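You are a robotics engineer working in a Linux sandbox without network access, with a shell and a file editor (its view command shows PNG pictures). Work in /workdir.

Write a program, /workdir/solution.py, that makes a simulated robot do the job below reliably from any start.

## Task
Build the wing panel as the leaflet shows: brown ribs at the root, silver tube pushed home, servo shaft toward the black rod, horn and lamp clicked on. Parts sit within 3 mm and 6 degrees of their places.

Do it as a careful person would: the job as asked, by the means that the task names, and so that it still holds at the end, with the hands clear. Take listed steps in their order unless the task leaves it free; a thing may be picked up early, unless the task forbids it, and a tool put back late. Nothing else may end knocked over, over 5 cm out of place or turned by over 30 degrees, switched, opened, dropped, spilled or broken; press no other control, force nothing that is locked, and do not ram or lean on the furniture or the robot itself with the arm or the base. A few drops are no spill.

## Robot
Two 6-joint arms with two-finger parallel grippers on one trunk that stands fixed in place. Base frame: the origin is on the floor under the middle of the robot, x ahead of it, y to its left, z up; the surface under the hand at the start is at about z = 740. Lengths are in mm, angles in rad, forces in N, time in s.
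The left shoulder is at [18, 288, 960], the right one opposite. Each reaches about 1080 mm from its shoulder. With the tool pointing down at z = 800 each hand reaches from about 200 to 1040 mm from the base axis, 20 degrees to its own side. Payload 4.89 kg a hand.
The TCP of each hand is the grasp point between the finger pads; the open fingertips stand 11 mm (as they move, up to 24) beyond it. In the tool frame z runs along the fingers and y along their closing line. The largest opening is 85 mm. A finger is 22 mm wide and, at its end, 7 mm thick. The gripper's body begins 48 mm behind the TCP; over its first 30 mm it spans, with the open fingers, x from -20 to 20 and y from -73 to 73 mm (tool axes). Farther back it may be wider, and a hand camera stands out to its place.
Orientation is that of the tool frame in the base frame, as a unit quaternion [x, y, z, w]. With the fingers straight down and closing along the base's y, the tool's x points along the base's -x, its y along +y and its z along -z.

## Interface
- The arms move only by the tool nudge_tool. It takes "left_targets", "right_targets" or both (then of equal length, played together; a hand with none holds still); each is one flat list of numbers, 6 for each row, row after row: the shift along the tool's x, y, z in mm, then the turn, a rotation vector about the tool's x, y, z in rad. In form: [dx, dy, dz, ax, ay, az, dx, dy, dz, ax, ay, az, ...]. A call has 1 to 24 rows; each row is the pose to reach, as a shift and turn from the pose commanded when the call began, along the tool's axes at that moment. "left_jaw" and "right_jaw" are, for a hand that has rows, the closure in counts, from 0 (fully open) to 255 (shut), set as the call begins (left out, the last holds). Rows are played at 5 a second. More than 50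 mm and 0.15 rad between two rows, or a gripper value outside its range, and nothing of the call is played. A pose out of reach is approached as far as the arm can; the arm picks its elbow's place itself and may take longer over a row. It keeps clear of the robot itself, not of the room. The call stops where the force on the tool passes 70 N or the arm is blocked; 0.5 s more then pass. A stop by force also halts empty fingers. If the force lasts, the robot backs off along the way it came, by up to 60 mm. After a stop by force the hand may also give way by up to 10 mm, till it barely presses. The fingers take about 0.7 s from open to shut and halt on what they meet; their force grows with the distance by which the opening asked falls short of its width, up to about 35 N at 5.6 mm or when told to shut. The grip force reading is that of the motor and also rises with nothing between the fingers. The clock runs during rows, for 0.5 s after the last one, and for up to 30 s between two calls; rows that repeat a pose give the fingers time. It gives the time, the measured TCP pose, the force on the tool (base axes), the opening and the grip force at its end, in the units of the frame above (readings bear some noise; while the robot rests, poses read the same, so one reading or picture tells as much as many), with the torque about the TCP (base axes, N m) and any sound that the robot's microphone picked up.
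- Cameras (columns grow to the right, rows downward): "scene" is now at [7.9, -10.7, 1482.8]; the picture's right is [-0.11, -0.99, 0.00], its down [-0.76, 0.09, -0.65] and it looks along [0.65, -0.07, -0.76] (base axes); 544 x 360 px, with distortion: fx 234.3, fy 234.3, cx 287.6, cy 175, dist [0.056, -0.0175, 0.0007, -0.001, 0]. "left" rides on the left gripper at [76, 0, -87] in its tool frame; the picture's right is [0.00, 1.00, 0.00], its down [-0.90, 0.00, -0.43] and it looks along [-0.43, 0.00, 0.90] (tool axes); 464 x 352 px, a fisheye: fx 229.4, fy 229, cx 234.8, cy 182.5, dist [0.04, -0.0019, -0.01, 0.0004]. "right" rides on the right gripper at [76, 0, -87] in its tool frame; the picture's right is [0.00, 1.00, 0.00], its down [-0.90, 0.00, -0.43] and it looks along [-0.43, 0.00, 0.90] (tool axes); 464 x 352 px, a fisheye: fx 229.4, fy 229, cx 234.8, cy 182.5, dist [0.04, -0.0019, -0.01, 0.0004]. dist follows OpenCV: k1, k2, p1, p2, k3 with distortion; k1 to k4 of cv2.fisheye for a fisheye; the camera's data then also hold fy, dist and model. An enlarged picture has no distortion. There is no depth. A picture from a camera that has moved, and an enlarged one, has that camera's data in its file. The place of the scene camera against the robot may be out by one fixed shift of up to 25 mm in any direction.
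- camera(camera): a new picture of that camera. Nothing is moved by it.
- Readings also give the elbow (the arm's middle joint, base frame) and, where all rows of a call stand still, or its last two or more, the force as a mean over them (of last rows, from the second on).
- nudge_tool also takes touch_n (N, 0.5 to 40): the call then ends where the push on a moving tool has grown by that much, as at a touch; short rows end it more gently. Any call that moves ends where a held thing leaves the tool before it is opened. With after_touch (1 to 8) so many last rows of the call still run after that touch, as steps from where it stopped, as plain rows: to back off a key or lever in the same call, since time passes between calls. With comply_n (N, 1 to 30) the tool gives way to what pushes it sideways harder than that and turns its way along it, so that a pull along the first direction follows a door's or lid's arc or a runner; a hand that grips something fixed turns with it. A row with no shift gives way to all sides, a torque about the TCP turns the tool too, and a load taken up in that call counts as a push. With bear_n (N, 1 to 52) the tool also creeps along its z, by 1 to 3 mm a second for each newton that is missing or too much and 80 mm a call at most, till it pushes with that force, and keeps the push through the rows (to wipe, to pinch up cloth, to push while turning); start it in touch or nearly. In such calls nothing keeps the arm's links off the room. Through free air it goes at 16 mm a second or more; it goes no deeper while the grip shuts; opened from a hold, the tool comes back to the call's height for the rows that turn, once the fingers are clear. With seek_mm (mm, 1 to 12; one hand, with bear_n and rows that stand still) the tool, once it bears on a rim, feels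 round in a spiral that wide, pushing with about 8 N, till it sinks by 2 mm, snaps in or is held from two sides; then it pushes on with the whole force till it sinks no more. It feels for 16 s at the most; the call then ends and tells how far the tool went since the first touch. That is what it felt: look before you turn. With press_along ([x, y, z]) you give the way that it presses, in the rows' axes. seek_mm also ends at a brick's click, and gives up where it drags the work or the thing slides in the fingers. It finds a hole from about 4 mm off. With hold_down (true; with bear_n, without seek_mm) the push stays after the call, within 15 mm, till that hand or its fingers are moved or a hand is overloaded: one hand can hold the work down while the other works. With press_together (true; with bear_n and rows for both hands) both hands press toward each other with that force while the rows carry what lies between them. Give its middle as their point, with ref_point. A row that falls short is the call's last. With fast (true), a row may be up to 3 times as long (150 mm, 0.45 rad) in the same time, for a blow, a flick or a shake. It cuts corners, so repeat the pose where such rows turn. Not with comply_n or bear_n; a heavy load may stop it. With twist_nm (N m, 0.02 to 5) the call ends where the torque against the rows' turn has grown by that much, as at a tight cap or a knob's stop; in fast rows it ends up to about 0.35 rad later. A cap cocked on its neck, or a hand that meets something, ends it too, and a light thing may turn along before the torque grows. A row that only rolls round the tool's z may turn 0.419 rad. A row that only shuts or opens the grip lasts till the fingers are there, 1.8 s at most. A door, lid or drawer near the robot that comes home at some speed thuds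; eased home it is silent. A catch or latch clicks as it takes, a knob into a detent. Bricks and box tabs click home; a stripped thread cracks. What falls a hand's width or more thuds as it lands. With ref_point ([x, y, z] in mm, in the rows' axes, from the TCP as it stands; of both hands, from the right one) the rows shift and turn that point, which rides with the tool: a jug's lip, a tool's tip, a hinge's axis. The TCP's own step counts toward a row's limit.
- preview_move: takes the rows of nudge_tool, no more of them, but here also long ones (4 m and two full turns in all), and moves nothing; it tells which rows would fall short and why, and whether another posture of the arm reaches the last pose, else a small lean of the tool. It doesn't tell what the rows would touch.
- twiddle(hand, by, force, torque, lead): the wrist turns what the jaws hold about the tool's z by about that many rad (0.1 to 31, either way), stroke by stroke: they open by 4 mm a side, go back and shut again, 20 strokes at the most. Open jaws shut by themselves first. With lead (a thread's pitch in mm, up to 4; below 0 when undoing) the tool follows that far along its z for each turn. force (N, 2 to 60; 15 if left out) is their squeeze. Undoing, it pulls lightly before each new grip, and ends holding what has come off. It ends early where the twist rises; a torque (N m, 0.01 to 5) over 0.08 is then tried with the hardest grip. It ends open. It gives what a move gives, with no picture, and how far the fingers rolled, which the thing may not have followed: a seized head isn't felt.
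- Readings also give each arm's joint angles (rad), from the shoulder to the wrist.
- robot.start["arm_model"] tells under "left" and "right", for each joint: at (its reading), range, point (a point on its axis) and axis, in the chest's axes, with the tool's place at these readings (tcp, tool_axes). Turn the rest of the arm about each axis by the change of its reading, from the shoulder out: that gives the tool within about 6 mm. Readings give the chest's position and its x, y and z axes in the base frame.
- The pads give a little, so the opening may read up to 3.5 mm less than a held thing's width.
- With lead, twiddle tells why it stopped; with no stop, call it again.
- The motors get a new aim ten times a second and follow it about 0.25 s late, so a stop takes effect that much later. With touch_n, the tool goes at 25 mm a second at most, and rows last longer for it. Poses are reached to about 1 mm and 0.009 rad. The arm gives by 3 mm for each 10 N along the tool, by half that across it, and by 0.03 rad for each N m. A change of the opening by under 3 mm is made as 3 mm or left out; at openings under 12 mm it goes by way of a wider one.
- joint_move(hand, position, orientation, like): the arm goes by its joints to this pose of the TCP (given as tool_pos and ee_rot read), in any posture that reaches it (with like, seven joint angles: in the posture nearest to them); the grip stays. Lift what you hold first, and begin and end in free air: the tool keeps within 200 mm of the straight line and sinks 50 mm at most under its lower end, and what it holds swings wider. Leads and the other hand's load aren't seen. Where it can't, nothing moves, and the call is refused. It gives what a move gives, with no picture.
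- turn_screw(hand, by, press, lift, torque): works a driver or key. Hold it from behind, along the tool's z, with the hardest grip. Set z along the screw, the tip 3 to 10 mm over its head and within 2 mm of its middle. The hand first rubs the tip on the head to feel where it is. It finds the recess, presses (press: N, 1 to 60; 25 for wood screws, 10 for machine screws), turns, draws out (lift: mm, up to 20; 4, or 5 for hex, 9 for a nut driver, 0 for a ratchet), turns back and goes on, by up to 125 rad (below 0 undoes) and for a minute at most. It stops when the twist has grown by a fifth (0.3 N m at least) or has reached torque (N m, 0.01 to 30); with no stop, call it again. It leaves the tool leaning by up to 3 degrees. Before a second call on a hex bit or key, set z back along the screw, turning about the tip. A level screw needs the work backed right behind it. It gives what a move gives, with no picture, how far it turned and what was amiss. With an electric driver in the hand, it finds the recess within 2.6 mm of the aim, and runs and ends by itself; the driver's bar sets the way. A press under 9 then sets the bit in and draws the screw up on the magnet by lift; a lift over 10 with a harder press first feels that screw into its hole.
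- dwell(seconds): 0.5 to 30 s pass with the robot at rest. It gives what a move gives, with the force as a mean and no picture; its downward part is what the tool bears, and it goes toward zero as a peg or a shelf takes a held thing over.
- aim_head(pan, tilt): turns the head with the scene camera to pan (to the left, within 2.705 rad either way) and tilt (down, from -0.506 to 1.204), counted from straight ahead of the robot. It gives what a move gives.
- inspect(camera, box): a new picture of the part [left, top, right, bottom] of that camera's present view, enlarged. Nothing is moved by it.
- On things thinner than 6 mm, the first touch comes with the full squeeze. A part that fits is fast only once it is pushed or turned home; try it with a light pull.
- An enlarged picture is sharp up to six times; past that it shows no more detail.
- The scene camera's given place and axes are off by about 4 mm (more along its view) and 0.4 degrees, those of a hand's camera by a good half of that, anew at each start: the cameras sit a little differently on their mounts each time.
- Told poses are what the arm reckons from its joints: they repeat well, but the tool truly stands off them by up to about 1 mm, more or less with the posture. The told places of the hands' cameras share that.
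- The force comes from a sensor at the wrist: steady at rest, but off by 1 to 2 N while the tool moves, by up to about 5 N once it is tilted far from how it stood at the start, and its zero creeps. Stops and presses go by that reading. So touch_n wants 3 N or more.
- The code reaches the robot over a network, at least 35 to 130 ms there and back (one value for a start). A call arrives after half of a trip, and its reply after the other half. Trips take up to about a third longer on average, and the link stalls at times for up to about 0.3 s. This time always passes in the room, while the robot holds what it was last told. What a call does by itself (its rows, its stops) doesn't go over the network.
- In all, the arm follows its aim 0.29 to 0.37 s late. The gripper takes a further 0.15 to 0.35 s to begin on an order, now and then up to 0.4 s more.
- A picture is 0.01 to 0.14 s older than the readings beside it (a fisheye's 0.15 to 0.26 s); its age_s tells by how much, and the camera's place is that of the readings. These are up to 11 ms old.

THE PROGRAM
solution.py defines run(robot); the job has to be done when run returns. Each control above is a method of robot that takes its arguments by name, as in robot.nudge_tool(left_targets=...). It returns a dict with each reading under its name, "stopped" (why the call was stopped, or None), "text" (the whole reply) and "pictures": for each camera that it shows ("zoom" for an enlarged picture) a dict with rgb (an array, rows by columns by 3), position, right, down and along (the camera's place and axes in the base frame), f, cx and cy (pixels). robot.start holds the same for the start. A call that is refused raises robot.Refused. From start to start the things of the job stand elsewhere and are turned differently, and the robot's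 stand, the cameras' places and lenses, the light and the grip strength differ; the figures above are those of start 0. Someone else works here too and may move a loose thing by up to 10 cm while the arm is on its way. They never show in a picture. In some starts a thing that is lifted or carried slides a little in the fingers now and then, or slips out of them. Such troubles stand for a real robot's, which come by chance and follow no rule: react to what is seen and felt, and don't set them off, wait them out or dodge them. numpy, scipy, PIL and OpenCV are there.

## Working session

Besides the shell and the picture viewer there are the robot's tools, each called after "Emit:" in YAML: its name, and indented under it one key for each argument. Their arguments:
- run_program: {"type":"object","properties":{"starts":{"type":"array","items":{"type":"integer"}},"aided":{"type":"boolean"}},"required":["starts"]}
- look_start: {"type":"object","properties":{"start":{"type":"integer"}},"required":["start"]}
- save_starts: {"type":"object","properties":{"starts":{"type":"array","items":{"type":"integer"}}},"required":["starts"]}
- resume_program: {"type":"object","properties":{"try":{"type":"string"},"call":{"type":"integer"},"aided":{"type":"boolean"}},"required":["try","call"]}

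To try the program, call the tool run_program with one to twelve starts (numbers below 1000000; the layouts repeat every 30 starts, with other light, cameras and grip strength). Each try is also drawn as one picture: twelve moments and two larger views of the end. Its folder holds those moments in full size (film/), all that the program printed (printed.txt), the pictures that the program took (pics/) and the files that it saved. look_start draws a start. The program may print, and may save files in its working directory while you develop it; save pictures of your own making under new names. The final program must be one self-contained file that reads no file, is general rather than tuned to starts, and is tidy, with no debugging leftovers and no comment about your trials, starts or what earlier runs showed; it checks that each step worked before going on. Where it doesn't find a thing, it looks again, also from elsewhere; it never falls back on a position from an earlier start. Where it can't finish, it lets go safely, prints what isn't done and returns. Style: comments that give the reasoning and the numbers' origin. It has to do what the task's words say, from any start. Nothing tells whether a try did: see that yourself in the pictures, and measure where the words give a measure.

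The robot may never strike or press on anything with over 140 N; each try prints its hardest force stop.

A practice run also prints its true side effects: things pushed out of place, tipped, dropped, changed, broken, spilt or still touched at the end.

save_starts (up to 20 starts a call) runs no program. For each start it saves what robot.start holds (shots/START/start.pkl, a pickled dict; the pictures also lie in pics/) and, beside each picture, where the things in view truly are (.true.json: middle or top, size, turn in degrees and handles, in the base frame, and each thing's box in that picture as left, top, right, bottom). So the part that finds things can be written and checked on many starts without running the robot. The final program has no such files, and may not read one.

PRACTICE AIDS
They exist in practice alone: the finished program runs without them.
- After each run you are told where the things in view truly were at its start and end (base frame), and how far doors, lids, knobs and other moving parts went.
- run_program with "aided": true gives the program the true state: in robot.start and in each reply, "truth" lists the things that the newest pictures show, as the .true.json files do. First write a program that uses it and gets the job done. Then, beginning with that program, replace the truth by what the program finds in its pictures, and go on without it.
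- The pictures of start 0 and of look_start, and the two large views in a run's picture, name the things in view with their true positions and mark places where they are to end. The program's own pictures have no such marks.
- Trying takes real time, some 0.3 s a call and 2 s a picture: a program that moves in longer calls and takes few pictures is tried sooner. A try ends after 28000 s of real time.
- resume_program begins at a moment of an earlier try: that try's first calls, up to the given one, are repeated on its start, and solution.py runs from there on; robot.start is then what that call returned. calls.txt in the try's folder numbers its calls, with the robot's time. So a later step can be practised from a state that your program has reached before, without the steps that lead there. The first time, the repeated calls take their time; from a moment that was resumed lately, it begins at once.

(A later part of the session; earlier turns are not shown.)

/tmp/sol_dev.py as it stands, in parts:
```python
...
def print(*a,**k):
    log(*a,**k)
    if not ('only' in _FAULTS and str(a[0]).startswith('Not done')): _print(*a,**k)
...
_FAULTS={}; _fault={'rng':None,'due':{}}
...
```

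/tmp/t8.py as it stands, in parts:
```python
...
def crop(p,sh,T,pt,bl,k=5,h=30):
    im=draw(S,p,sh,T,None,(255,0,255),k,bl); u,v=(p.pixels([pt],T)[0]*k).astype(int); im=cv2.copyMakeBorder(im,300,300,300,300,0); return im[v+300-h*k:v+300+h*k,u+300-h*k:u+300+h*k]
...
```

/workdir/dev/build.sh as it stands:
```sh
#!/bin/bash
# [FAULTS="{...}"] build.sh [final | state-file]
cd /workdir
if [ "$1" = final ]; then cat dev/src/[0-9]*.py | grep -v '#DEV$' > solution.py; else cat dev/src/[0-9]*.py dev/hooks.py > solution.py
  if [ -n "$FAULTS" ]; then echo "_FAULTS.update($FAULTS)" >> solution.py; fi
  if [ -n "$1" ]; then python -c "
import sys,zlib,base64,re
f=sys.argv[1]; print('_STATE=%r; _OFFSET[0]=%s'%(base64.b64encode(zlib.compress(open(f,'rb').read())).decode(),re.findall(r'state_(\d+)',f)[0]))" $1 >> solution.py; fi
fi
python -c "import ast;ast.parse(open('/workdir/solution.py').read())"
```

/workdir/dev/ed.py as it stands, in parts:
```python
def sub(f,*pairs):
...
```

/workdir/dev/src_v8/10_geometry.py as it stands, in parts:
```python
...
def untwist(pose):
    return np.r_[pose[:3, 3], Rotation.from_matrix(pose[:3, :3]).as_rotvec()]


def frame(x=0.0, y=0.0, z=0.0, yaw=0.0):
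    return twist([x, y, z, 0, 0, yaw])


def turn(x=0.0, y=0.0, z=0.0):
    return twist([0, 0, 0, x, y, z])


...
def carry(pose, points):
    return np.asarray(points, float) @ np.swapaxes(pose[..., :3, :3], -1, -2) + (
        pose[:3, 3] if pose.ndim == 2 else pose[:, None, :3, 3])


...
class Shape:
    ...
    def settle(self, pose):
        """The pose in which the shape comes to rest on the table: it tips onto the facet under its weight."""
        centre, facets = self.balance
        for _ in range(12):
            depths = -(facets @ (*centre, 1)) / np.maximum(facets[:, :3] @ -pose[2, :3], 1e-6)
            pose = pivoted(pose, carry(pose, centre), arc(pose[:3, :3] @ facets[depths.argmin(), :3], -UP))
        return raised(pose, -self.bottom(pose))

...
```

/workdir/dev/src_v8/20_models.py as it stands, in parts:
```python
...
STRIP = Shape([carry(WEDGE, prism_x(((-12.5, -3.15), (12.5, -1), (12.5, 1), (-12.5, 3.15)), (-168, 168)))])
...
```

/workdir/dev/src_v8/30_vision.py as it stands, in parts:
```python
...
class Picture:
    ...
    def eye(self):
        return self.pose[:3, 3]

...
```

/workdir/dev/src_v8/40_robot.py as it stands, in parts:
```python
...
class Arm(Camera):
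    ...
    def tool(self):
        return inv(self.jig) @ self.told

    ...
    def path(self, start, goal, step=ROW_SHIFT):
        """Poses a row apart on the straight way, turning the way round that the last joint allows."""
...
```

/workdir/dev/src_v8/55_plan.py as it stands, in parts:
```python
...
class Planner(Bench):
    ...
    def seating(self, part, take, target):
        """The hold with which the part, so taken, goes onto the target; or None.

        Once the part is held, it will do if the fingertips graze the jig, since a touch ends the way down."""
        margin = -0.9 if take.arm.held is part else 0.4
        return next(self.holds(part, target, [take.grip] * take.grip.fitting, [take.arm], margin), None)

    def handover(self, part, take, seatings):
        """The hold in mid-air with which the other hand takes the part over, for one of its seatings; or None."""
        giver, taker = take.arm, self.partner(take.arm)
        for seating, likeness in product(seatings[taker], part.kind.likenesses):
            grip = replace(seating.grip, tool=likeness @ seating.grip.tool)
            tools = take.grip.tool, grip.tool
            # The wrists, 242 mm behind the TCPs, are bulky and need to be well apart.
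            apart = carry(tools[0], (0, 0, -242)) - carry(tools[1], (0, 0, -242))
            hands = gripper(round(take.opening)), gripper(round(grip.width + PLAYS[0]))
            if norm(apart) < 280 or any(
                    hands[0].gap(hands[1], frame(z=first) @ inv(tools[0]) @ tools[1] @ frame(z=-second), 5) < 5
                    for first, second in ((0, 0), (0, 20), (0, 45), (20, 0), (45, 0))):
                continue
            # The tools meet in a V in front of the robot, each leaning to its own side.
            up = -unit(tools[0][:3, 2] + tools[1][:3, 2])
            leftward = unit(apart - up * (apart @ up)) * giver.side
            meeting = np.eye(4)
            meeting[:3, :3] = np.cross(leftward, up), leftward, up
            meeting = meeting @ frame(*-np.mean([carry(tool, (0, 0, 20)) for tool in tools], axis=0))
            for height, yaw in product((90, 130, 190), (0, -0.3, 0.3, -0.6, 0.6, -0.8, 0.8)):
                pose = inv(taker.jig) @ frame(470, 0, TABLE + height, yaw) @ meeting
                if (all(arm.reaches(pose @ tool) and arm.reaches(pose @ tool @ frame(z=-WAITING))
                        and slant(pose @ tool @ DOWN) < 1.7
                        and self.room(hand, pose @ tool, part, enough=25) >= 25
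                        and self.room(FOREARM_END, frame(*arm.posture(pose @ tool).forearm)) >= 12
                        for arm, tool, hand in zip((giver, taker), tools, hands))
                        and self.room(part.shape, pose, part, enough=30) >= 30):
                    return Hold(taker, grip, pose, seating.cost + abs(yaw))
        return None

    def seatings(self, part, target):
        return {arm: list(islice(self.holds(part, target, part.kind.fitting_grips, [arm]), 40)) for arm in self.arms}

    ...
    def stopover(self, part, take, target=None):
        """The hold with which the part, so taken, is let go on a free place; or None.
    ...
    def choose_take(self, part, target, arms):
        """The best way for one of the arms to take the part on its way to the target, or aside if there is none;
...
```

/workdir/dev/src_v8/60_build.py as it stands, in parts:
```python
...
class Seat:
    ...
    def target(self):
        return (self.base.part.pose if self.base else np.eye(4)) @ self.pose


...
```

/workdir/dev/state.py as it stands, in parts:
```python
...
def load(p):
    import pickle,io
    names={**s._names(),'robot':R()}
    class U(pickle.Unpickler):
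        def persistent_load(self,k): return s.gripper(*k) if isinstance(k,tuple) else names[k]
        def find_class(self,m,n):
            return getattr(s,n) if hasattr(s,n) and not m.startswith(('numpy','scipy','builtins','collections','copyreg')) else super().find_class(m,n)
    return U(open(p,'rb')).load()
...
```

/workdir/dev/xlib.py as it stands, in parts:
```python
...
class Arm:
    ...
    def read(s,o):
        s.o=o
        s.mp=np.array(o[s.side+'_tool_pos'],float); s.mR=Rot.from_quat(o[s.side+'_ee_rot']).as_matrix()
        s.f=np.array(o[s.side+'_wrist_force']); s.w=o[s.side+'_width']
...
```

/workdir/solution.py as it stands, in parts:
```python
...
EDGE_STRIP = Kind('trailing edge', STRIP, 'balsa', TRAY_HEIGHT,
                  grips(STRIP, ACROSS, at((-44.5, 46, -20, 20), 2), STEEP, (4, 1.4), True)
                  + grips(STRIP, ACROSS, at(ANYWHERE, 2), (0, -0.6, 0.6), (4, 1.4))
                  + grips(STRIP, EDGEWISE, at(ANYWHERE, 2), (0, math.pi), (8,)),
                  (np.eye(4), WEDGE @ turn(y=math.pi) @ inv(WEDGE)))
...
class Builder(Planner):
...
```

Emit:
run_program:
  starts: [66,67,68,69,70,71]

```text
start 66: the program ran to its end; ended at 876 s after 640 calls; force stops 0; side effects: none; picture: runs/062_start66/film.png
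truly, at the start (base frame, mm): spruce spar middle [427.0, 116.0, 757.0], turned -89.0 degrees; spruce spar middle [461.0, 116.0, 757.0], turned -89.0 degrees; spruce spar middle [495.0, 117.0, 757.0], turned -89.0 degrees; plywood rib middle [670.0, -275.0, 759.0], turned -90.0 degrees; plywood rib middle [670.0, -185.0, 759.0], turned -90.0 degrees; plywood rib middle [670.0, -335.0, 759.0], turned -90.0 degrees; balsa rib middle [670.0, -155.0, 759.0], turned -90.0 degrees; balsa rib middle [670.0, -245.0, 759.0], turned -90.0 degrees; balsa rib middle [670.0, -305.0, 759.0], turned -90.0 degrees; balsa rib middle [670.0, -215.0, 759.0], turned -90.0 degrees; white wing tip middle [513.0, -250.0, 757.0], turned 148.0 degrees; carbon rod middle [649.0, 517.0, 757.0], turned -5.0 degrees; aluminium joiner tube middle [646.0, 481.0, 758.0], turned -5.0 degrees; trailing edge strip middle [653.0, 560.0, 756.0], turned -5.0 degrees; servo mount middle [662.0, 422.0, 747.0], turned 70.0 degrees; aileron servo middle [585.0, 361.0, 757.0], turned 81.0 degrees
truly, at the end (base frame, mm): spruce spar middle [678.0, 102.0, 787.0], turned -90.0 degrees; spruce spar middle [618.0, 101.0, 795.0], turned -90.0 degrees; spruce spar middle [618.0, 102.0, 773.0], turned -90.0 degrees; plywood rib middle [642.0, 220.0, 784.0], turned -90.0 degrees; plywood rib middle [643.0, 265.0, 784.0], turned -90.0 degrees; plywood rib middle [642.0, 175.0, 784.0], turned -90.0 degrees; balsa rib middle [643.0, 130.0, 784.0], turned -90.0 degrees; balsa rib middle [643.0, 15.0, 784.0], turned -90.0 degrees; balsa rib middle [643.0, -25.0, 784.0], turned -90.0 degrees; balsa rib middle [643.0, 85.0, 784.0], turned -90.0 degrees; white wing tip middle [643.0, -72.0, 787.0], turned -90.0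 degrees; carbon rod middle [572.0, 101.0, 788.0], turned -90.0 degrees; aluminium joiner tube middle [639.0, 225.0, 783.0], turned 90.0 degrees; trailing edge strip middle [741.0, 108.0, 772.0], turned -90.0 degrees; servo mount middle [649.0, 50.0, 793.0], turned -90.0 degrees; aileron servo middle [649.0, 50.0, 797.0], turned 0.0 degrees
The wing panel is built.

start 67: the program ran to its end; ended at 837 s after 634 calls; force stops 0; side effects: none; picture: runs/062_start67/film.png
truly, at the start (base frame, mm): spruce spar middle [490.0, -26.0, 757.0], turned -95.0 degrees; spruce spar middle [523.0, -29.0, 757.0], turned -95.0 degrees; spruce spar middle [557.0, -31.0, 757.0], turned -95.0 degrees; plywood rib middle [832.0, -376.0, 759.0], turned -91.0 degrees; plywood rib middle [833.0, -286.0, 759.0], turned -91.0 degrees; plywood rib middle [831.0, -436.0, 759.0], turned -91.0 degrees; balsa rib middle [834.0, -256.0, 759.0], turned -91.0 degrees; balsa rib middle [832.0, -346.0, 759.0], turned -91.0 degrees; balsa rib middle [831.0, -406.0, 759.0], turned -91.0 degrees; balsa rib middle [833.0, -316.0, 759.0], turned -91.0 degrees; white wing tip middle [634.0, -368.0, 757.0], turned 144.0 degrees; carbon rod middle [705.0, 423.0, 757.0], turned 4.0 degrees; aluminium joiner tube middle [708.0, 387.0, 758.0], turned 4.0 degrees; trailing edge strip middle [703.0, 466.0, 756.0], turned 4.0 degrees; servo mount middle [754.0, 275.0, 747.0], turned -31.0 degrees; aileron servo middle [666.0, 252.0, 757.0], turned -19.0 degrees
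truly, at the end (base frame, mm): spruce spar middle [728.0, 0.0, 787.0], turned -90.0 degrees; spruce spar middle [668.0, 0.0, 795.0], turned -90.0 degrees; spruce spar middle [668.0, 2.0, 773.0], turned -90.0 degrees; plywood rib middle [693.0, 120.0, 784.0], turned -90.0 degrees; plywood rib middle [693.0, 165.0, 784.0], turned -90.0 degrees; plywood rib middle [693.0, 75.0, 784.0], turned -90.0 degrees; balsa rib middle [693.0, 30.0, 784.0], turned -90.0 degrees; balsa rib middle [693.0, -85.0, 784.0], turned -90.0 degrees; balsa rib middle [693.0, -125.0, 784.0], turned -90.0 degrees; balsa rib middle [693.0, -15.0, 784.0], turned -90.0 degrees; white wing tip middle [693.0, -172.0, 787.0], turned -90.0 degrees; carbon rod middle [622.0, 2.0, 788.0], turned -90.0 degrees; aluminium joiner tube middle [690.0, 124.0, 783.0], turned 90.0 degrees; trailing edge strip middle [791.0, 8.0, 772.0], turned -90.0 degrees; servo mount middle [699.0, -51.0, 793.0], turned -90.0 degrees; aileron servo middle [699.0, -51.0, 797.0], turned 0.0 degrees
The wing panel is built.

start 68: the program ran to its end; ended at 988 s after 709 calls; force stops 0; side effects: none; picture: runs/062_start68/film.png
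truly, at the start (base frame, mm): spruce spar middle [480.0, 103.0, 757.0], turned -93.0 degrees; spruce spar middle [514.0, 101.0, 757.0], turned -93.0 degrees; spruce spar middle [548.0, 99.0, 757.0], turned -93.0 degrees; plywood rib middle [753.0, -272.0, 759.0], turned -86.0 degrees; plywood rib middle [748.0, -182.0, 759.0], turned -86.0 degrees; plywood rib middle [757.0, -332.0, 759.0], turned -86.0 degrees; balsa rib middle [746.0, -152.0, 759.0], turned -86.0 degrees; balsa rib middle [751.0, -242.0, 759.0], turned -86.0 degrees; balsa rib middle [755.0, -302.0, 759.0], turned -86.0 degrees; balsa rib middle [750.0, -212.0, 759.0], turned -86.0 degrees; white wing tip middle [539.0, -228.0, 757.0], turned 74.0 degrees; carbon rod middle [693.0, 494.0, 757.0], turned 11.0 degrees; aluminium joiner tube middle [700.0, 459.0, 758.0], turned 11.0 degrees; trailing edge strip middle [685.0, 537.0, 756.0], turned 11.0 degrees; servo mount middle [483.0, 350.0, 747.0], turned 103.0 degrees; aileron servo middle [556.0, 312.0, 757.0], turned 65.0 degrees
truly, at the end (base frame, mm): spruce spar middle [728.0, 101.0, 787.0], turned -90.0 degrees; spruce spar middle [668.0, 102.0, 795.0], turned -90.0 degrees; spruce spar middle [668.0, 102.0, 773.0], turned -90.0 degrees; plywood rib middle [692.0, 220.0, 784.0], turned -90.0 degrees; plywood rib middle [692.0, 265.0, 784.0], turned -90.0 degrees; plywood rib middle [692.0, 175.0, 784.0], turned -90.0 degrees; balsa rib middle [693.0, 130.0, 784.0], turned -90.0 degrees; balsa rib middle [693.0, 15.0, 784.0], turned -90.0 degrees; balsa rib middle [693.0, -25.0, 784.0], turned -90.0 degrees; balsa rib middle [693.0, 85.0, 784.0], turned -90.0 degrees; white wing tip middle [693.0, -72.0, 787.0], turned -90.0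 degrees; carbon rod middle [622.0, 100.0, 788.0], turned -90.0 degrees; aluminium joiner tube middle [689.0, 225.0, 783.0], turned 90.0 degrees; trailing edge strip middle [791.0, 108.0, 772.0], turned -90.0 degrees; servo mount middle [699.0, 50.0, 793.0], turned -90.0 degrees; aileron servo middle [699.0, 50.0, 797.0], turned 0.0 degrees
black rod: the black rod slipped out of the fingers
black rod: the left arm was stopped: stopped in row 1 (left hand): the held thing left the tool; the commanded pose is now the measured one
The wing panel is built.

start 69: the program ran to its end; ended at 924 s after 678 calls; force stops 0; side effects: none; picture: runs/062_start69/film.png
truly, at the start (base frame, mm): spruce spar middle [485.0, -35.0, 757.0], turned -89.0 degrees; spruce spar middle [519.0, -35.0, 757.0], turned -89.0 degrees; spruce spar middle [553.0, -34.0, 757.0], turned -89.0 degrees; plywood rib middle [730.0, -459.0, 759.0], turned -96.0 degrees; plywood rib middle [739.0, -369.0, 759.0], turned -96.0 degrees; plywood rib middle [724.0, -518.0, 759.0], turned -96.0 degrees; balsa rib middle [742.0, -339.0, 759.0], turned -96.0 degrees; balsa rib middle [733.0, -429.0, 759.0], turned -96.0 degrees; balsa rib middle [727.0, -488.0, 759.0], turned -96.0 degrees; balsa rib middle [736.0, -399.0, 759.0], turned -96.0 degrees; white wing tip middle [554.0, -576.0, 757.0], turned 158.0 degrees; carbon rod middle [772.0, 320.0, 757.0], turned 13.0 degrees; aluminium joiner tube middle [780.0, 285.0, 758.0], turned 13.0 degrees; trailing edge strip middle [762.0, 362.0, 756.0], turned 13.0 degrees; servo mount middle [696.0, 458.0, 747.0], turned -95.0 degrees; aileron servo middle [648.0, 224.0, 757.0], turned 147.0 degrees
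truly, at the end (base frame, mm): spruce spar middle [728.0, -49.0, 787.0], turned -90.0 degrees; spruce spar middle [668.0, -49.0, 795.0], turned -90.0 degrees; spruce spar middle [668.0, -48.0, 773.0], turned -90.0 degrees; plywood rib middle [693.0, 70.0, 784.0], turned -90.0 degrees; plywood rib middle [693.0, 115.0, 784.0], turned -90.0 degrees; plywood rib middle [693.0, 25.0, 784.0], turned -90.0 degrees; balsa rib middle [693.0, -20.0, 784.0], turned -90.0 degrees; balsa rib middle [694.0, -135.0, 784.0], turned -90.0 degrees; balsa rib middle [694.0, -175.0, 784.0], turned -90.0 degrees; balsa rib middle [693.0, -65.0, 784.0], turned -90.0 degrees; white wing tip middle [693.0, -221.0, 787.0], turned -90.0 degrees; carbon rod middle [622.0, -48.0, 788.0], turned -90.0 degrees; aluminium joiner tube middle [690.0, 76.0, 783.0], turned -90.0 degrees; trailing edge strip middle [791.0, -42.0, 772.0], turned -90.0 degrees; servo mount middle [699.0, -100.0, 793.0], turned -90.0 degrees; aileron servo middle [700.0, -100.0, 797.0], turned 0.0 degrees
lamp: the fingers did not close on the lamp
The wing panel is built.

start 70: the program ran to its end; ended at 1250 s after 847 calls; force stops 0; side effects: none; picture: runs/062_start70/film.png
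truly, at the start (base frame, mm): spruce spar middle [435.0, 19.0, 757.0], turned -92.0 degrees; spruce spar middle [469.0, 18.0, 757.0], turned -92.0 degrees; spruce spar middle [503.0, 17.0, 757.0], turned -92.0 degrees; plywood rib middle [731.0, -350.0, 759.0], turned -70.0 degrees; plywood rib middle [700.0, -265.0, 759.0], turned -70.0 degrees; plywood rib middle [751.0, -406.0, 759.0], turned -70.0 degrees; balsa rib middle [690.0, -237.0, 759.0], turned -70.0 degrees; balsa rib middle [721.0, -322.0, 759.0], turned -70.0 degrees; balsa rib middle [741.0, -378.0, 759.0], turned -70.0 degrees; balsa rib middle [710.0, -293.0, 759.0], turned -70.0 degrees; white wing tip middle [496.0, -358.0, 757.0], turned -8.0 degrees; carbon rod middle [722.0, 434.0, 757.0], turned -16.0 degrees; aluminium joiner tube middle [712.0, 399.0, 758.0], turned -16.0 degrees; trailing edge strip middle [734.0, 475.0, 756.0], turned -16.0 degrees; servo mount middle [746.0, 304.0, 747.0], turned -12.0 degrees; aileron servo middle [669.0, 324.0, 757.0], turned -2.0 degrees
truly, at the end (base frame, mm): spruce spar middle [679.0, 52.0, 787.0], turned -90.0 degrees; spruce spar middle [618.0, 53.0, 795.0], turned -90.0 degrees; spruce spar middle [618.0, 52.0, 773.0], turned -90.0 degrees; plywood rib middle [644.0, 171.0, 784.0], turned -90.0 degrees; plywood rib middle [644.0, 215.0, 784.0], turned -90.0 degrees; plywood rib middle [644.0, 125.0, 784.0], turned -90.0 degrees; balsa rib middle [644.0, 80.0, 784.0], turned -90.0 degrees; balsa rib middle [644.0, -34.0, 784.0], turned -90.0 degrees; balsa rib middle [644.0, -74.0, 784.0], turned -90.0 degrees; balsa rib middle [644.0, 35.0, 784.0], turned -90.0 degrees; white wing tip middle [644.0, -121.0, 787.0], turned -90.0 degrees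; carbon rod middle [573.0, 53.0, 788.0], turned -90.0 degrees; aluminium joiner tube middle [640.0, 175.0, 783.0], turned -90.0 degrees; trailing edge strip middle [741.0, 58.0, 772.0], turned -90.0 degrees; servo mount middle [648.0, 0.0, 793.0], turned -90.0 degrees; aileron servo middle [649.0, -1.0, 797.0], turned -1.0 degrees
rib 6: the balsa rib slipped out of the fingers
rib 7: the fingers met something on their way to the balsa rib
lamp: the fingers did not close on the lamp
The wing panel is built.

start 71: the program ran to its end; ended at 938 s after 668 calls; force stops 0; side effects: none; picture: runs/062_start71/film.png
truly, at the start (base frame, mm): spruce spar middle [535.0, 39.0, 757.0], turned -84.0 degrees; spruce spar middle [568.0, 43.0, 757.0], turned -84.0 degrees; spruce spar middle [602.0, 46.0, 757.0], turned -84.0 degrees; plywood rib middle [780.0, -385.0, 759.0], turned -115.0 degrees; plywood rib middle [819.0, -303.0, 759.0], turned -115.0 degrees; plywood rib middle [755.0, -439.0, 759.0], turned -115.0 degrees; balsa rib middle [831.0, -276.0, 759.0], turned -115.0 degrees; balsa rib middle [793.0, -358.0, 759.0], turned -115.0 degrees; balsa rib middle [768.0, -412.0, 759.0], turned -115.0 degrees; balsa rib middle [806.0, -330.0, 759.0], turned -115.0 degrees; white wing tip middle [611.0, -358.0, 757.0], turned -26.0 degrees; carbon rod middle [718.0, 421.0, 757.0], turned -11.0 degrees; aluminium joiner tube middle [711.0, 386.0, 758.0], turned -11.0 degrees; trailing edge strip middle [727.0, 464.0, 756.0], turned -11.0 degrees; servo mount middle [805.0, 286.0, 747.0], turned 100.0 degrees; aileron servo middle [724.0, 286.0, 757.0], turned 76.0 degrees
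truly, at the end (base frame, mm): spruce spar middle [778.0, 1.0, 787.0], turned -90.0 degrees; spruce spar middle [718.0, 1.0, 795.0], turned -90.0 degrees; spruce spar middle [718.0, 2.0, 773.0], turned -90.0 degrees; plywood rib middle [743.0, 120.0, 784.0], turned -90.0 degrees; plywood rib middle [742.0, 165.0, 784.0], turned -90.0 degrees; plywood rib middle [743.0, 75.0, 784.0], turned -90.0 degrees; balsa rib middle [743.0, 30.0, 784.0], turned -90.0 degrees; balsa rib middle [743.0, -85.0, 784.0], turned -90.0 degrees; balsa rib middle [743.0, -125.0, 784.0], turned -90.0 degrees; balsa rib middle [743.0, -15.0, 784.0], turned -90.0 degrees; white wing tip middle [743.0, -172.0, 787.0], turned -90.0 degrees; carbon rod middle [672.0, 1.0, 788.0], turned -90.0 degrees; aluminium joiner tube middle [739.0, 126.0, 783.0], turned -89.0 degrees; trailing edge strip middle [841.0, 9.0, 772.0], turned -90.0 degrees; servo mount middle [747.0, -51.0, 793.0], turned -90.0 degrees; aileron servo middle [748.0, -51.0, 797.0], turned 1.0 degrees
The wing panel is built.
```

```bash
cd /workdir && cat > dev/ends2.py <<'E'
import sys,glob,os
from PIL import Image, ImageDraw
import numpy as np
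runs=sys.argv[1:]
W=300
M=Image.new('RGB',(W*6,W*((len(runs)+1)//2))); d=ImageDraw.Draw(M)
for i,r in enumerate(runs):
    ps=sorted(glob.glob(r+'/pics/*_zoom.png'),key=lambda p:int(os.path.basename(p).split('_')[0]))
    def red(p):
        a=np.asarray(Image.open(p).convert('RGB'),int); return (a[...,0]>70)&(a[...,0]>3*a[...,1])&(a[...,0]>2.5*a[...,2])
    lamp=next((p for p in ps[::-1] if red(p).sum()>15),ps[-2])
    f=sorted(glob.glob(r+'/film/*.png'))[-1]; F=Image.open(f).convert('RGB'); a=np.asarray(F,int)
    blue=(a[...,2]>a[...,0]+45)&(a[...,2]>a[...,1]+20)&(a[...,0]<70); blue[:,:F.width//4]=0; blue[:,-F.width//4:]=0; blue[int(F.height*.7):]=0
    ys,xs=np.nonzero(blue); cx,cy=np.median(xs),np.median(ys); h=F.width//7
    ims=[Image.open(ps[-1]).convert('RGB'),Image.open(lamp).convert('RGB'),F.crop((cx-h*.8,cy-h*.8,cx+h*.8,cy+h*.8))]
    for j,im in enumerate(ims):
        s=W/max(im.size); im=im.resize((int(im.width*s),int(im.height*s)),Image.LANCZOS); x,y=(i%2*3+j)*W,i//2*W; M.paste(im,(x,y)); d.text((x+3,y+3),r[-7:]+' '+(os.path.basename((ps[-1],lamp,f)[j])),fill='yellow')
M.save('/tmp/m.png')
E
python dev/ends2.py runs/061_start6* runs/062_start*
```

```text
(no output)
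```

View /tmp/m.png

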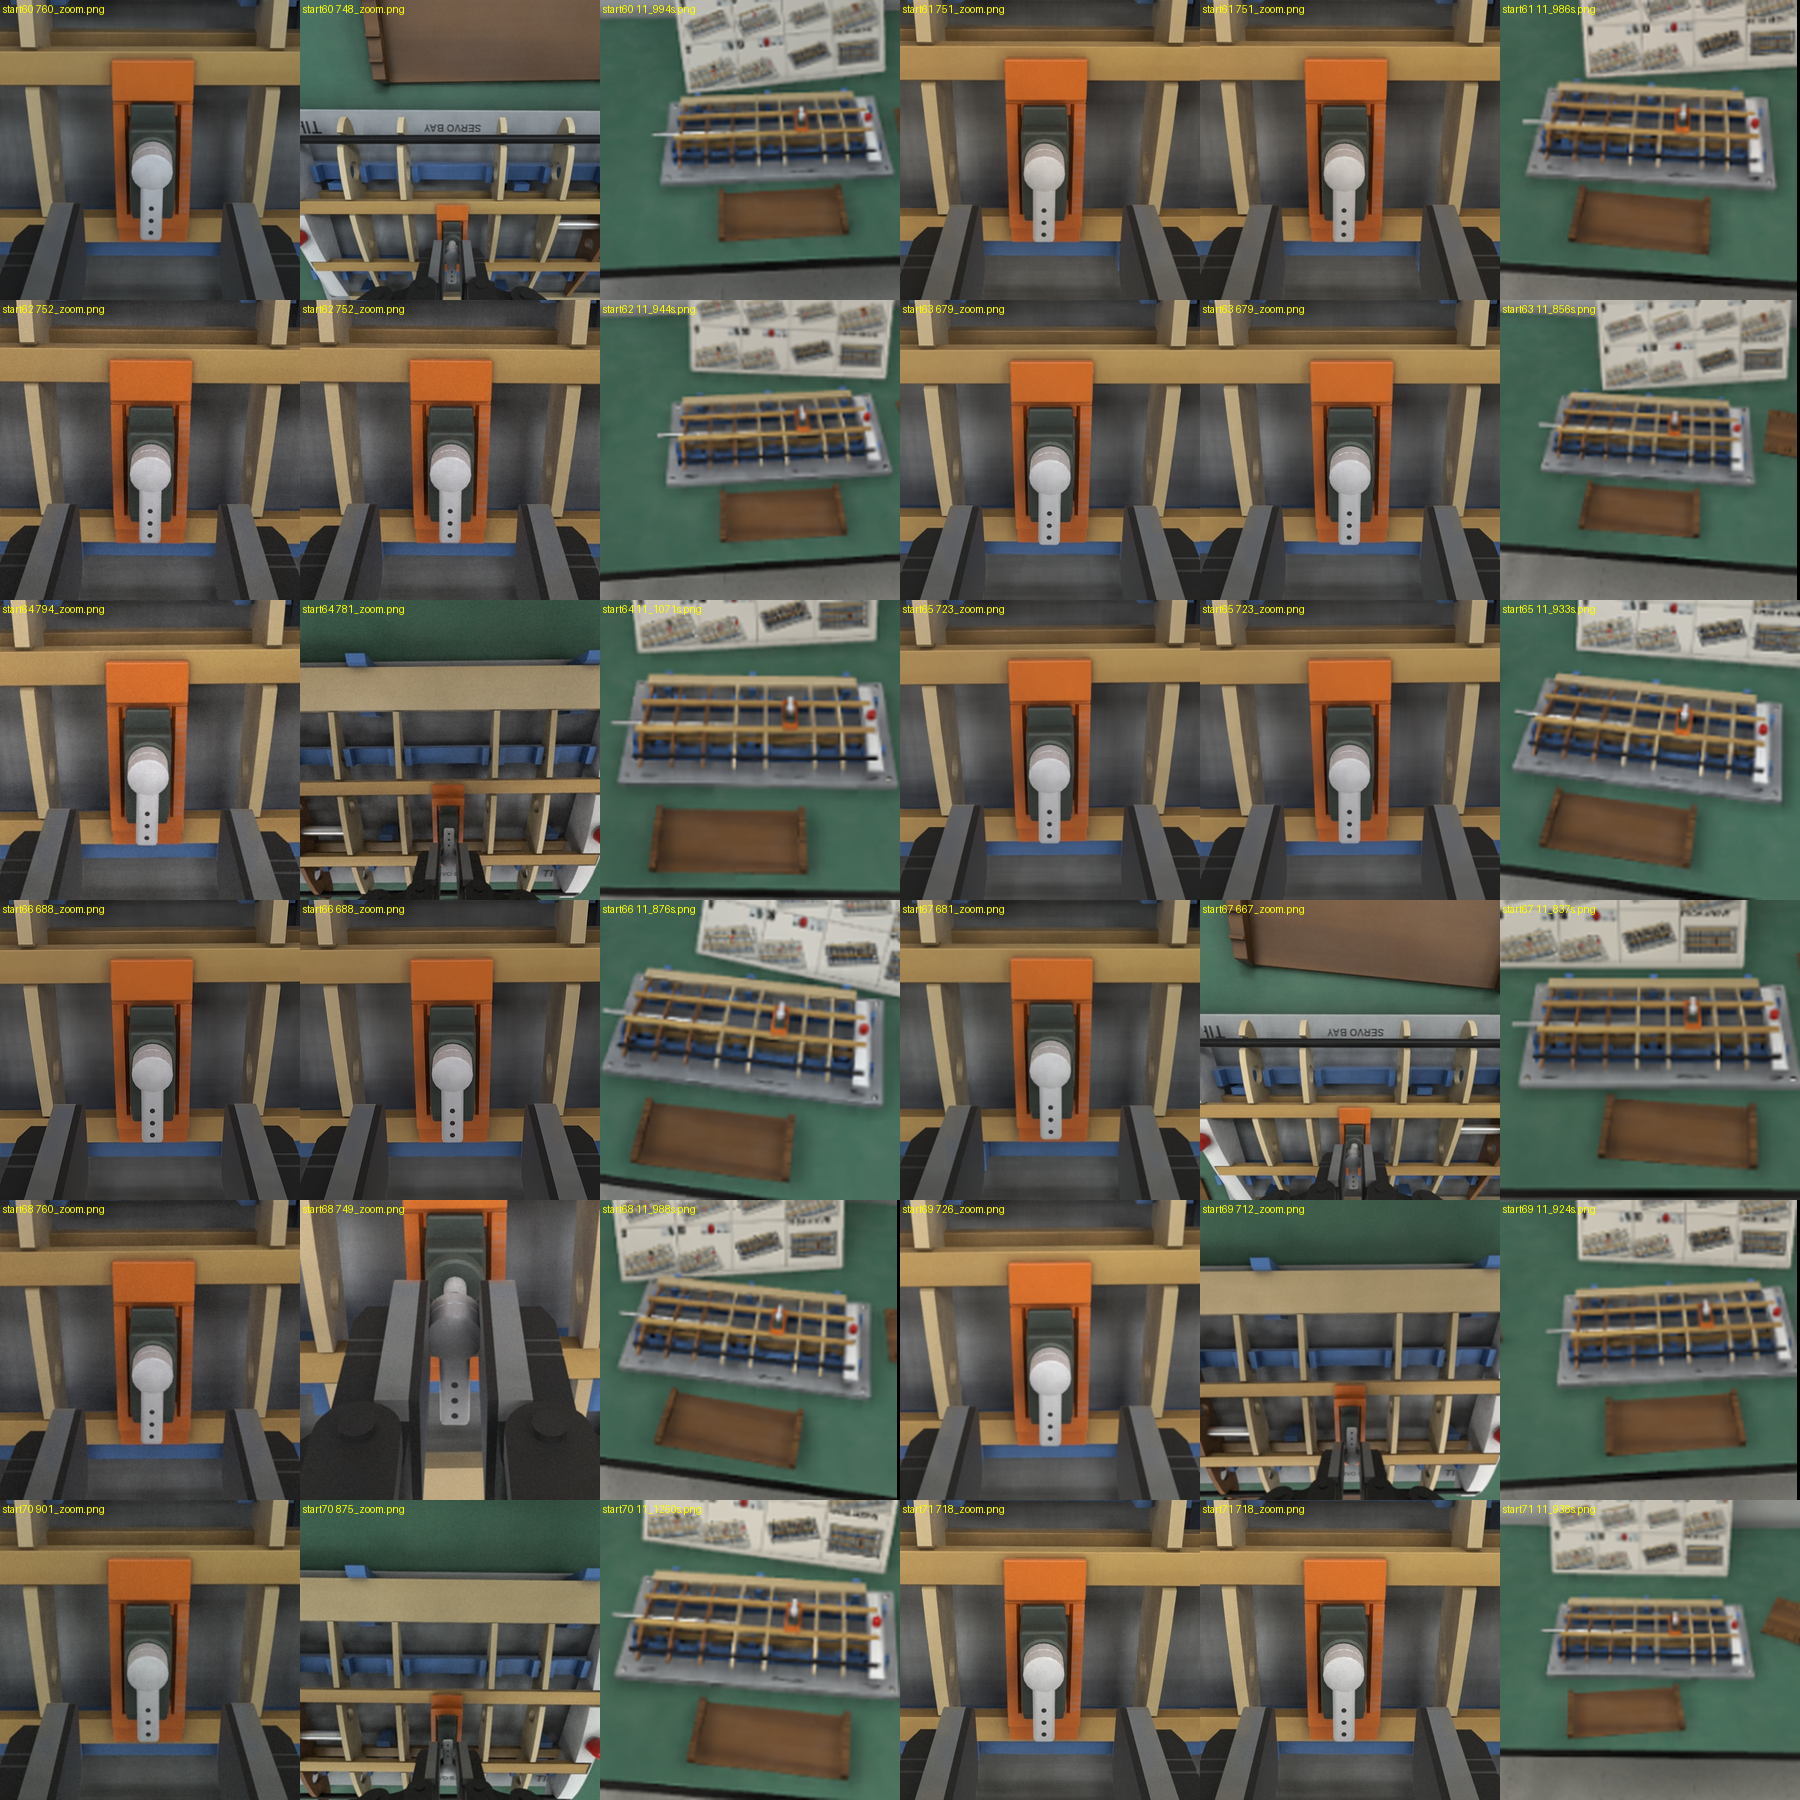

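```bash
cd /workdir && sed -n 80,150p dev/hooks.py; grep -n "^==" runs/056_start32/log.txt | sed -n 9,24p; grep -n "^STEEP\|^ANYWHERE\|^GAPS\|^END_FOR_END" dev/src/*.py; grep -n "def plain" -A14 dev/src/20_models.py
```

```text
    _print(*a,**k,file=_log[0],flush=True)
def print(*a,**k):
    log(*a,**k)
    if not ('only' in _FAULTS and str(a[0]).startswith('Not done')): _print(*a,**k)
# fault injection: the fingers are opened for a moment somewhere along a carry
_FAULTS={}; _fault={'rng':None,'due':{}}
_grasp=Builder.grasp
def _faulty_grasp(self,part,hold):
    _grasp(self,part,hold)
    if _fault['rng'] is None: _fault['rng']=np.random.default_rng([_FAULTS.get('seed',0),int(abs(self.left.jig[1,3])*7)])
    rng=_fault['rng']; p=_FAULTS.get(part.kind.name,_FAULTS.get('all',0)); part._tried=getattr(part,'_tried',0)+1; first=part._tried in _FAULTS.get('times',(1,))
    rows=_FAULTS.get('early',7) if rng.random()<_FAULTS.get('share',0.7) else _FAULTS.get('rows',22)
    _fault['due'][hold.arm.name]=int(rng.integers(2,rows)) if first and rng.random()<p else None
Builder.grasp=_faulty_grasp
_play=Arm.play
def _faulty_play(self,poses,opening=None,**o):
    due=_fault['due'].get(self.name)
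    if due is None or not self.held or o: return _play(self,poses,opening,**o)
    if due>=len(poses):
        _fault['due'][self.name]-=len(poses); return _play(self,poses,opening,**o)
    _fault['due'][self.name]=None; log('   INJECT')
    if due>1: _play(self,poses[:due-1])
    _play(self,poses[max(due-1,0):due+2],self.width+12)
    _play(self,[self.tool],0); return _play(self,[self.tool])
Arm.play=_faulty_play

# aided runs: how far each part truly ends from its place
_finish=Builder.finish
def _judged(self):
    _finish(self)
    if 'truth' not in self.link.reply: return
    self.head.aim((20,-160,0)); truth=self.link.reply['truth']; out=[]
    names={'spar':'spruce spar','brown rib':'plywood rib','balsa rib':'balsa rib','wing tip':'white wing tip','trailing edge':'trailing edge strip','black rod':'carbon rod','silver tube':'aluminium joiner tube','servo mount':'servo mount','servo':'aileron servo'}
    jig=self.left.jig
    for seat in self.seats:
        if seat.kind.name not in names or seat.part is None: continue
        target=seat.target if not seat.base else seat.base.pose@seat.pose
        want=carry(jig@target,seat.kind.shape.middle)+(0,0,0.7)
        errs=[np.array(t['centre'])-want for t in truth if t['name']==names[seat.kind.name]]
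        e=min(errs,key=norm) if errs else np.full(3,999)
        if norm(e)>2.0: out.append(f'{seat.name} {e.round(1).tolist()}')
    print('OFF:',out)
Builder.finish=_judged

# a seat gets so many calls; the run ends at the first seat that fails before the small parts
_fit=Builder.fit
def _bounded(self,seat):
    if seat.base and not seat.base.part: return
    if 'only' in _FAULTS and seat.name not in _FAULTS['only']: return
    _LIMIT[0]=self.link.robot.n+_FAULTS.get('limit',330)
    try: _fit(self,seat)
    except (Trouble,_Enough) as t:
        print('FAILED',seat.name,t or 'out of calls')
        if seat.kind.shape.radius>50 and seat.kind is not SILVER_TUBE: raise Trouble('given up')
        _LIMIT[0]=10**9; self.free_hands()
    finally: _LIMIT[0]=10**9
Builder.fit=_bounded
_true_up=Builder.true_up
Builder.true_up=lambda self,seat:seat.part and _true_up(self,seat)
189:== review rib 1 call 270
194:== review rib 2 call 277
199:== review rib 3 call 282
204:== review rib 4 call 287
209:== review rib 5 call 292
214:== review rib 6 call 297
219:== review rib 7 call 302
224:== front top spar call 307 t 405.9
248:== rear top spar call 342 t 448.8
272:== trailing edge call 377 t 492.4
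296:== black rod call 412 t 535.8
320:== silver tube call 447 t 579.8
344:== review front top spar call 491
351:== review rear top spar call 499
358:== review trailing edge call 507
365:== review black rod call 515
dev/src/20_models.py:242:STEEP = (0, -0.2, 0.2, -0.4, 0.4)
dev/src/20_models.py:247:END_FOR_END = (np.eye(4), frame(yaw=math.pi))
dev/src/20_models.py:248:GAPS = (6.5, 51.5, -51)             # where the fingers on a long part pass between ribs, saddles and rests
dev/src/20_models.py:249:ANYWHERE = (0, 30, -30, 60, -60, 90, -90, 120, -120, 150, -150)
dev/src/55_plan.py:5:STEEPEST = 0.97         # the greatest lean of the tool; beyond it the gripper's body comes down to the table
221:    def plain(self, pose):
222-        """Of the poses that look the same, the most upright; a round part is turned till its y is level."""
223-        if self.axis:
224-            point, direction = carry(pose, self.axis[0]), pose[:3, :3] @ self.axis[1]
225-            level = np.cross(UP, direction)
226-            if norm(level) > 0.1:
227-                pose = pivoted(pose, point, direction * math.atan2(np.cross(pose[:3, 1], level) @ direction,
228-                                                                   pose[:3, 1] @ level))
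229-        return min((pose @ likeness for likeness in self.likenesses), key=lambda pose: round(slant(pose), 3))
230-
231-
232-def at(xs, z):
233-    return [(x, z) for x in xs]
234-
235-
```

```bash
cd /workdir && dev/build.sh && cat > dev/stripplan.py <<'E'
import sys; sys.path.insert(0,'dev')
from state import *
import time
b=load('runs/056_start32/state_377.pkl')
part=next(t for t in b.things if t.kind is s.EDGE_STRIP); seat=next(x for x in b.seats if x.kind is s.EDGE_STRIP); target=seat.target
s.log=lambda *a,**k:None
def plan(name,pose):
    part.pose=pose; t=time.time(); out=[]
    for arm in b.arms:
        take=b.choose_take(part,target,[arm])
        if not take: out.append(f'{arm.name}: none'); continue
        d=f"{arm.name}: x={s.carry(take.grip.tool,take.grip.contact[:3,3])[0]:.0f} w={take.grip.width:.0f} fit={take.grip.fitting} cost={take.cost:.1f}"
        arm.held=part; arm.grip=take.grip
        if b.seating(part,take,target): d+=' direct'
        elif m:=b.handover(part,take,b.seatings(part,target)):
            d+=f' handover flip={m.grip.tool[2,2]*take.grip.tool[2,2]<0} dirs {take.grip.tool[:3,2].round(2)} {m.grip.tool[:3,2].round(2)}'
        else:
            h=b.stopover(part,take,target); h2=h or b.stopover(part,take)
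            d+=f' stopover {h is not None} {None if h2 is None else (s.untwist(h2.pose)*s.DEG).round()}'
        arm.held=None; out.append(d)
    print(name,'|'.join(out),f'{time.time()-t:.1f}s',flush=True)
for dx,dy,dz,roll in ((12,18,7,0),(14,20,4,0.3),(8,10,7,0),(18,15,7,0)):
    plan(f'posts {dx,dy,dz}',s.frame(dx,dy,dz)@target@s.turn(x=roll))
for x,y,yaw in ((200,-160,-1.57),(200,-160,1.57),(-150,100,0.3),(100,200,0),(100,200,3.14),(-200,-500,1.0)):
    plan(f'table {x,y,yaw}',s.frame(x,y,0,yaw))
plan('on wing',s.frame(30,-100,58,-1.3)); plan('on wing rev',s.frame(30,-100,58,1.8))
E
python dev/stripplan.py 2>&1 | cut -c1-330
```

```text
posts (12, 18, 7) left: x=-44 w=25 fit=True cost=3.1 direct|right: x=-44 w=25 fit=True cost=3.1 direct 1.3s
posts (14, 20, 4) left: x=90 w=25 fit=False cost=4.3 handover flip=True dirs [ 0.56  0.   -0.83] [-0.    0.17  0.99]|right: x=-20 w=25 fit=True cost=2.1 handover flip=True dirs [ 0.2   0.   -0.98] [0.39 0.16 0.91] 17.8s
posts (8, 10, 7) left: x=-44 w=25 fit=True cost=3.1 direct|right: x=-44 w=25 fit=True cost=3.1 direct 1.4s
posts (18, 15, 7) left: x=-44 w=25 fit=True cost=0.1 direct|right: x=-44 w=25 fit=True cost=0.1 direct 0.1s
table (200, -160, -1.57) left: x=-44 w=25 fit=True cost=4.4 direct|right: x=46 w=25 fit=True cost=4.2 direct 0.1s
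table (200, -160, 1.57) left: x=46 w=25 fit=True cost=4.7 direct|right: x=-44 w=25 fit=True cost=3.9 direct 0.1s
table (-150, 100, 0.3) left: x=-44 w=25 fit=True cost=3.9 direct|right: x=-44 w=25 fit=True cost=3.9 direct 0.1s
table (100, 200, 0) left: x=150 w=25 fit=False cost=6.5 handover flip=False dirs [ 0.  0. -1.] [ 0.39  0.   -0.92]|right: none 4.1s
table (100, 200, 3.14) left: x=-150 w=25 fit=False cost=6.8 handover flip=False dirs [ 0.  0. -1.] [-0.39  0.   -0.92]|right: none 4.4s
table (-200, -500, 1.0) left: x=46 w=25 fit=True cost=4.2 direct|right: x=-44 w=25 fit=True cost=3.9 direct 0.1s
on wing left: x=46 w=25 fit=True cost=2.1 direct|right: x=46 w=25 fit=True cost=2.1 direct 0.5s
on wing rev left: x=-45 w=25 fit=True cost=2.3 direct|right: x=-45 w=25 fit=True cost=2.4 direct 0.8s
```

```bash
cd /workdir && grep -n "SPRUCE_SPAR = " -B3 -A7 dev/src/20_models.py; grep -h "meeting\|^==" runs/0[45]*/log.txt | grep -B1 meeting | grep "^==" | sed 's/ call.*//' | sort | uniq -c
```

```text
278-            for grip in grips(shape, level @ closing, [(x, z)], (0, -0.4, 0.4), (4, 2.5), offsets=CORNERS[:3], doubt=6)]
279-
280-
281:SPRUCE_SPAR = Kind('spar', SPAR, 'spruce', TRAY_HEIGHT,
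282-                   grips(SPAR, ACROSS, at(GAPS, 3), STEEP, (4.5, 2.5, 1.2), True)
283-                   + grips(SPAR, ACROSS, at(ANYWHERE, 3), (0, -0.6, 0.6), (4.5, 2))
284-                   + grips(SPAR, EDGEWISE, at(ANYWHERE, 3), (0,), (6, 3.5)),
285-                   tuple(end @ rolled(angle, 3) for angle in (0, math.pi) for end in END_FOR_END))
286-# Close to a neighbour, only the fingers' thin ends fit beside a rib.
287-BROWN_RIB = Kind('brown rib', RIB, 'brown', 5.0,
288-                 foil_grips(RIB, 19, (7, 3, 1.2)) + askew_grips()
      1 == horn
      1 == rear top spar
      1 == rib 1
      2 == rib 2
      2 == rib 3
      2 == rib 5
      1 == rib 6
      1 == rib 7
      2 == wing tip
```

```bash
cd /workdir && python - <<'E'
import sys; sys.path.insert(0,'dev')
from ed import sub
sub('55_plan.py',
"""        for seating, likeness in product(seatings[taker], part.kind.likenesses):
""",
"""        # The trailing edge would look the same turned over, but it is left with the face up that it has.
        likenesses = (np.eye(4),) if part.shape is STRIP else part.kind.likenesses
        for seating, likeness in product(seatings[taker], likenesses):
""")
s=open('dev/stripplan.py').read()
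s=s[:s.index('for dx,dy')]+'''for dx,dy,dz,roll in ((14,20,4,0.3),(14,20,4,-0.3),(16,10,5,0.45),(10,-15,5,0.2),(20,0,2,0.7),(18,15,12,1.4)):
    plan(f'posts {dx,dy,dz,roll}',s.frame(dx,dy,dz)@target@s.turn(x=roll))
plan('edge',s.STRIP.settle(s.frame(200,-160,0,1.57)@s.turn(x=1.57)))
'''
open('dev/stripplan2.py','w').write(s)
E
dev/build.sh && python dev/stripplan2.py 2>&1 | cut -c1-330
```

```text
posts (14, 20, 4, 0.3) left: x=-60 w=25 fit=False cost=6.7 handover flip=False dirs [ 0.56  0.   -0.83] [-0.2   0.   -0.98]|right: x=60 w=25 fit=False cost=3.8 handover flip=False dirs [-0.56  0.   -0.83] [ 0.2   0.   -0.98] 8.9s
posts (14, 20, 4, -0.3) left: x=-45 w=25 fit=True cost=1.6 direct|right: x=46 w=25 fit=True cost=1.9 direct 0.1s
posts (16, 10, 5, 0.45) left: x=-44 w=25 fit=True cost=4.3 direct|right: x=46 w=25 fit=True cost=4.0 direct 1.4s
posts (10, -15, 5, 0.2) left: x=46 w=25 fit=True cost=1.2 direct|right: x=46 w=25 fit=True cost=1.2 direct 0.2s
posts (20, 0, 2, 0.7) left: none|right: none 14.7s
posts (18, 15, 12, 1.4) left: x=-30 w=5 fit=False cost=1.5 handover flip=True dirs [-0. -1.  0.] [ 0.  0. -1.]|right: x=-30 w=5 fit=False cost=1.6 handover flip=True dirs [-0. -1.  0.] [ 0.  0. -1.] 4.5s
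edge left: x=0 w=5 fit=False cost=1.1 handover flip=True dirs [-0. -1.  0.] [ 0.  0. -1.]|right: x=0 w=5 fit=False cost=0.5 handover flip=True dirs [-0. -1.  0.] [ 0.  0. -1.] 4.6s
```

```bash
cd /workdir && FAULTS="{'only':['trailing edge']}" dev/build.sh runs/056_start32/state_377.pkl && cat >> solution.py <<'E'
_seatX=Builder.seating
def _seat2(self,part,take,target):
    if part.kind is EDGE_STRIP and not _FAULTS.get('handed'): return None
    return _seatX(self,part,take,target)
Builder.seating=_seat2
_handX=Builder.hand_over
def _hand2(self,giver,hold):
    _FAULTS['handed']=1; _handX(self,giver,hold)
Builder.hand_over=_hand2
Builder.review=lambda self,seat:None
E
```

```text
(no output)
```

Emit:
resume_program:
  try: "056_start32"
  call: 377

```text
start 32: the program ran to its end; ended at 576 s after 59 calls; force stops 0; side effects: none; picture: runs/063_start32/film.png
truly, at the start (base frame, mm): spruce spar middle [494.0, -50.0, 757.0], turned -90.0 degrees; spruce spar middle [528.0, -50.0, 757.0], turned -90.0 degrees; spruce spar middle [562.0, -50.0, 757.0], turned -90.0 degrees; plywood rib middle [743.0, -448.0, 759.0], turned -84.0 degrees; plywood rib middle [733.0, -359.0, 759.0], turned -84.0 degrees; plywood rib middle [750.0, -508.0, 759.0], turned -84.0 degrees; balsa rib middle [730.0, -329.0, 759.0], turned -84.0 degrees; balsa rib middle [740.0, -418.0, 759.0], turned -84.0 degrees; balsa rib middle [747.0, -478.0, 759.0], turned -84.0 degrees; balsa rib middle [737.0, -389.0, 759.0], turned -84.0 degrees; white wing tip middle [549.0, -458.0, 757.0], turned -144.0 degrees; carbon rod middle [679.0, 343.0, 757.0], turned 0.0 degrees; aluminium joiner tube middle [679.0, 307.0, 758.0], turned 0.0 degrees; trailing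 edge strip middle [680.0, 386.0, 756.0], turned 0.0 degrees; servo mount middle [794.0, 193.0, 747.0], turned -23.0 degrees; aileron servo middle [657.0, 233.0, 757.0], turned 7.0 degrees
truly, at the end (base frame, mm): spruce spar middle [728.0, -48.0, 787.0], turned -90.0 degrees; spruce spar middle [668.0, -49.0, 795.0], turned -90.0 degrees; spruce spar middle [668.0, -48.0, 773.0], turned -90.0 degrees; plywood rib middle [693.0, 70.0, 784.0], turned -90.0 degrees; plywood rib middle [692.0, 115.0, 784.0], turned -90.0 degrees; plywood rib middle [693.0, 25.0, 784.0], turned -90.0 degrees; balsa rib middle [692.0, -19.0, 784.0], turned -90.0 degrees; balsa rib middle [693.0, -135.0, 784.0], turned -90.0 degrees; balsa rib middle [693.0, -175.0, 784.0], turned -90.0 degrees; balsa rib middle [693.0, -65.0, 784.0], turned -90.0 degrees; white wing tip middle [693.0, -222.0, 787.0], turned -90.0 degrees; carbon rod middle [679.0, 343.0, 757.0], turned 0.0 degrees; aluminium joiner tube middle [679.0, 307.0, 758.0], turned 0.0 degrees; trailing edge strip middle [791.0, -42.0, 772.0], turned -90.0 degrees; servo mount middle [794.0, 193.0, 747.0], turned -23.0 degrees; aileron servo middle [657.0, 233.0, 757.0], turned 7.0 degrees
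OFF: ['trailing edge [-110.3, 426.9, -16.9]']
```

```bash
cd /workdir && grep -v "near\|lengthwise" runs/063_start32/log.txt | cut -c1-150 | head -50
```

```text
== trailing edge call 0 t 492.5
     ways [0.87, 0.8]
   sight [-1.   -0.79  0.04  0.01  0.07 -0.1 ] 0.82
   grasp left [-44.5   0.    2. ] dir [ 0.39  0.   -0.92] w 25.3 lean 0.4 roll -0.21 cost 1.6 call 11
   closed 25.2 miss [ 0.28  0.24 -0.01 -0.13 -0.11 -0.04] force [1.6, -0.6, -0.9]
   meeting [ 0.46 -1.04 -0.48  1.2  -0.18 -0.53] 0.73
   grasp right [46.  0.  2.] dir [-0.39  0.   -0.92] w 25.3 lean 0.4 roll 1.22 cost 2.0 call 28
   closed 25.2 miss [ 0.06 -0.25  0.41  0.15 -0.05 -0.15] force [0.1, 1.7, 0.8]
   held [1.32 0.18 0.26 0.03 0.17 0.03] 0.78 jig [669.56 115.59 739.21] call 44
   held [-0.55 -0.23 -0.   -0.    0.01 -0.08] 0.77 jig [669.13 115.78 739.15] call 47
   feel [-1.  0.] [ 0.03 -0.18  1.23  0.2   0.15 -0.36] [1.6, 2.4, 1.4] stopped in row 10 (right hand): the force on the tool changed by as much as wa
   placed [-0.17  1.17  0.23  0.07 -0.1  -0.13] 0.73
== black rod call 57 t 574.2
== silver tube call 57 t 574.2
== servo mount call 57 t 574.2
== servo call 57 t 574.2
== lamp call 57 t 574.2
== horn call 57 t 574.2
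Not done: black rod, silver tube, servo mount, servo, lamp, horn.
OFF: ['trailing edge [-110.3, 426.9, -16.9]']
```

```bash
cd /workdir && dev/build.sh final && python dev/lint.py | tail -4 && cp solution.py dev/final_v9.py && rm -rf dev/src_v9 && cp -r dev/src dev/src_v9 && diff dev/final_v8.py solution.py; awk 'length>120' solution.py | wc -l
```

```text
once: ['__len__', 'run']
undefined: set()
dev: ['log(', 'log(', 'log(']
1758c1758,1760
<         for seating, likeness in product(seatings[taker], part.kind.likenesses):
---
>         # The trailing edge would look the same turned over, but it is left with the face up that it has.
>         likenesses = (np.eye(4),) if part.shape is STRIP else part.kind.likenesses
>         for seating, likeness in product(seatings[taker], likenesses):
0
```

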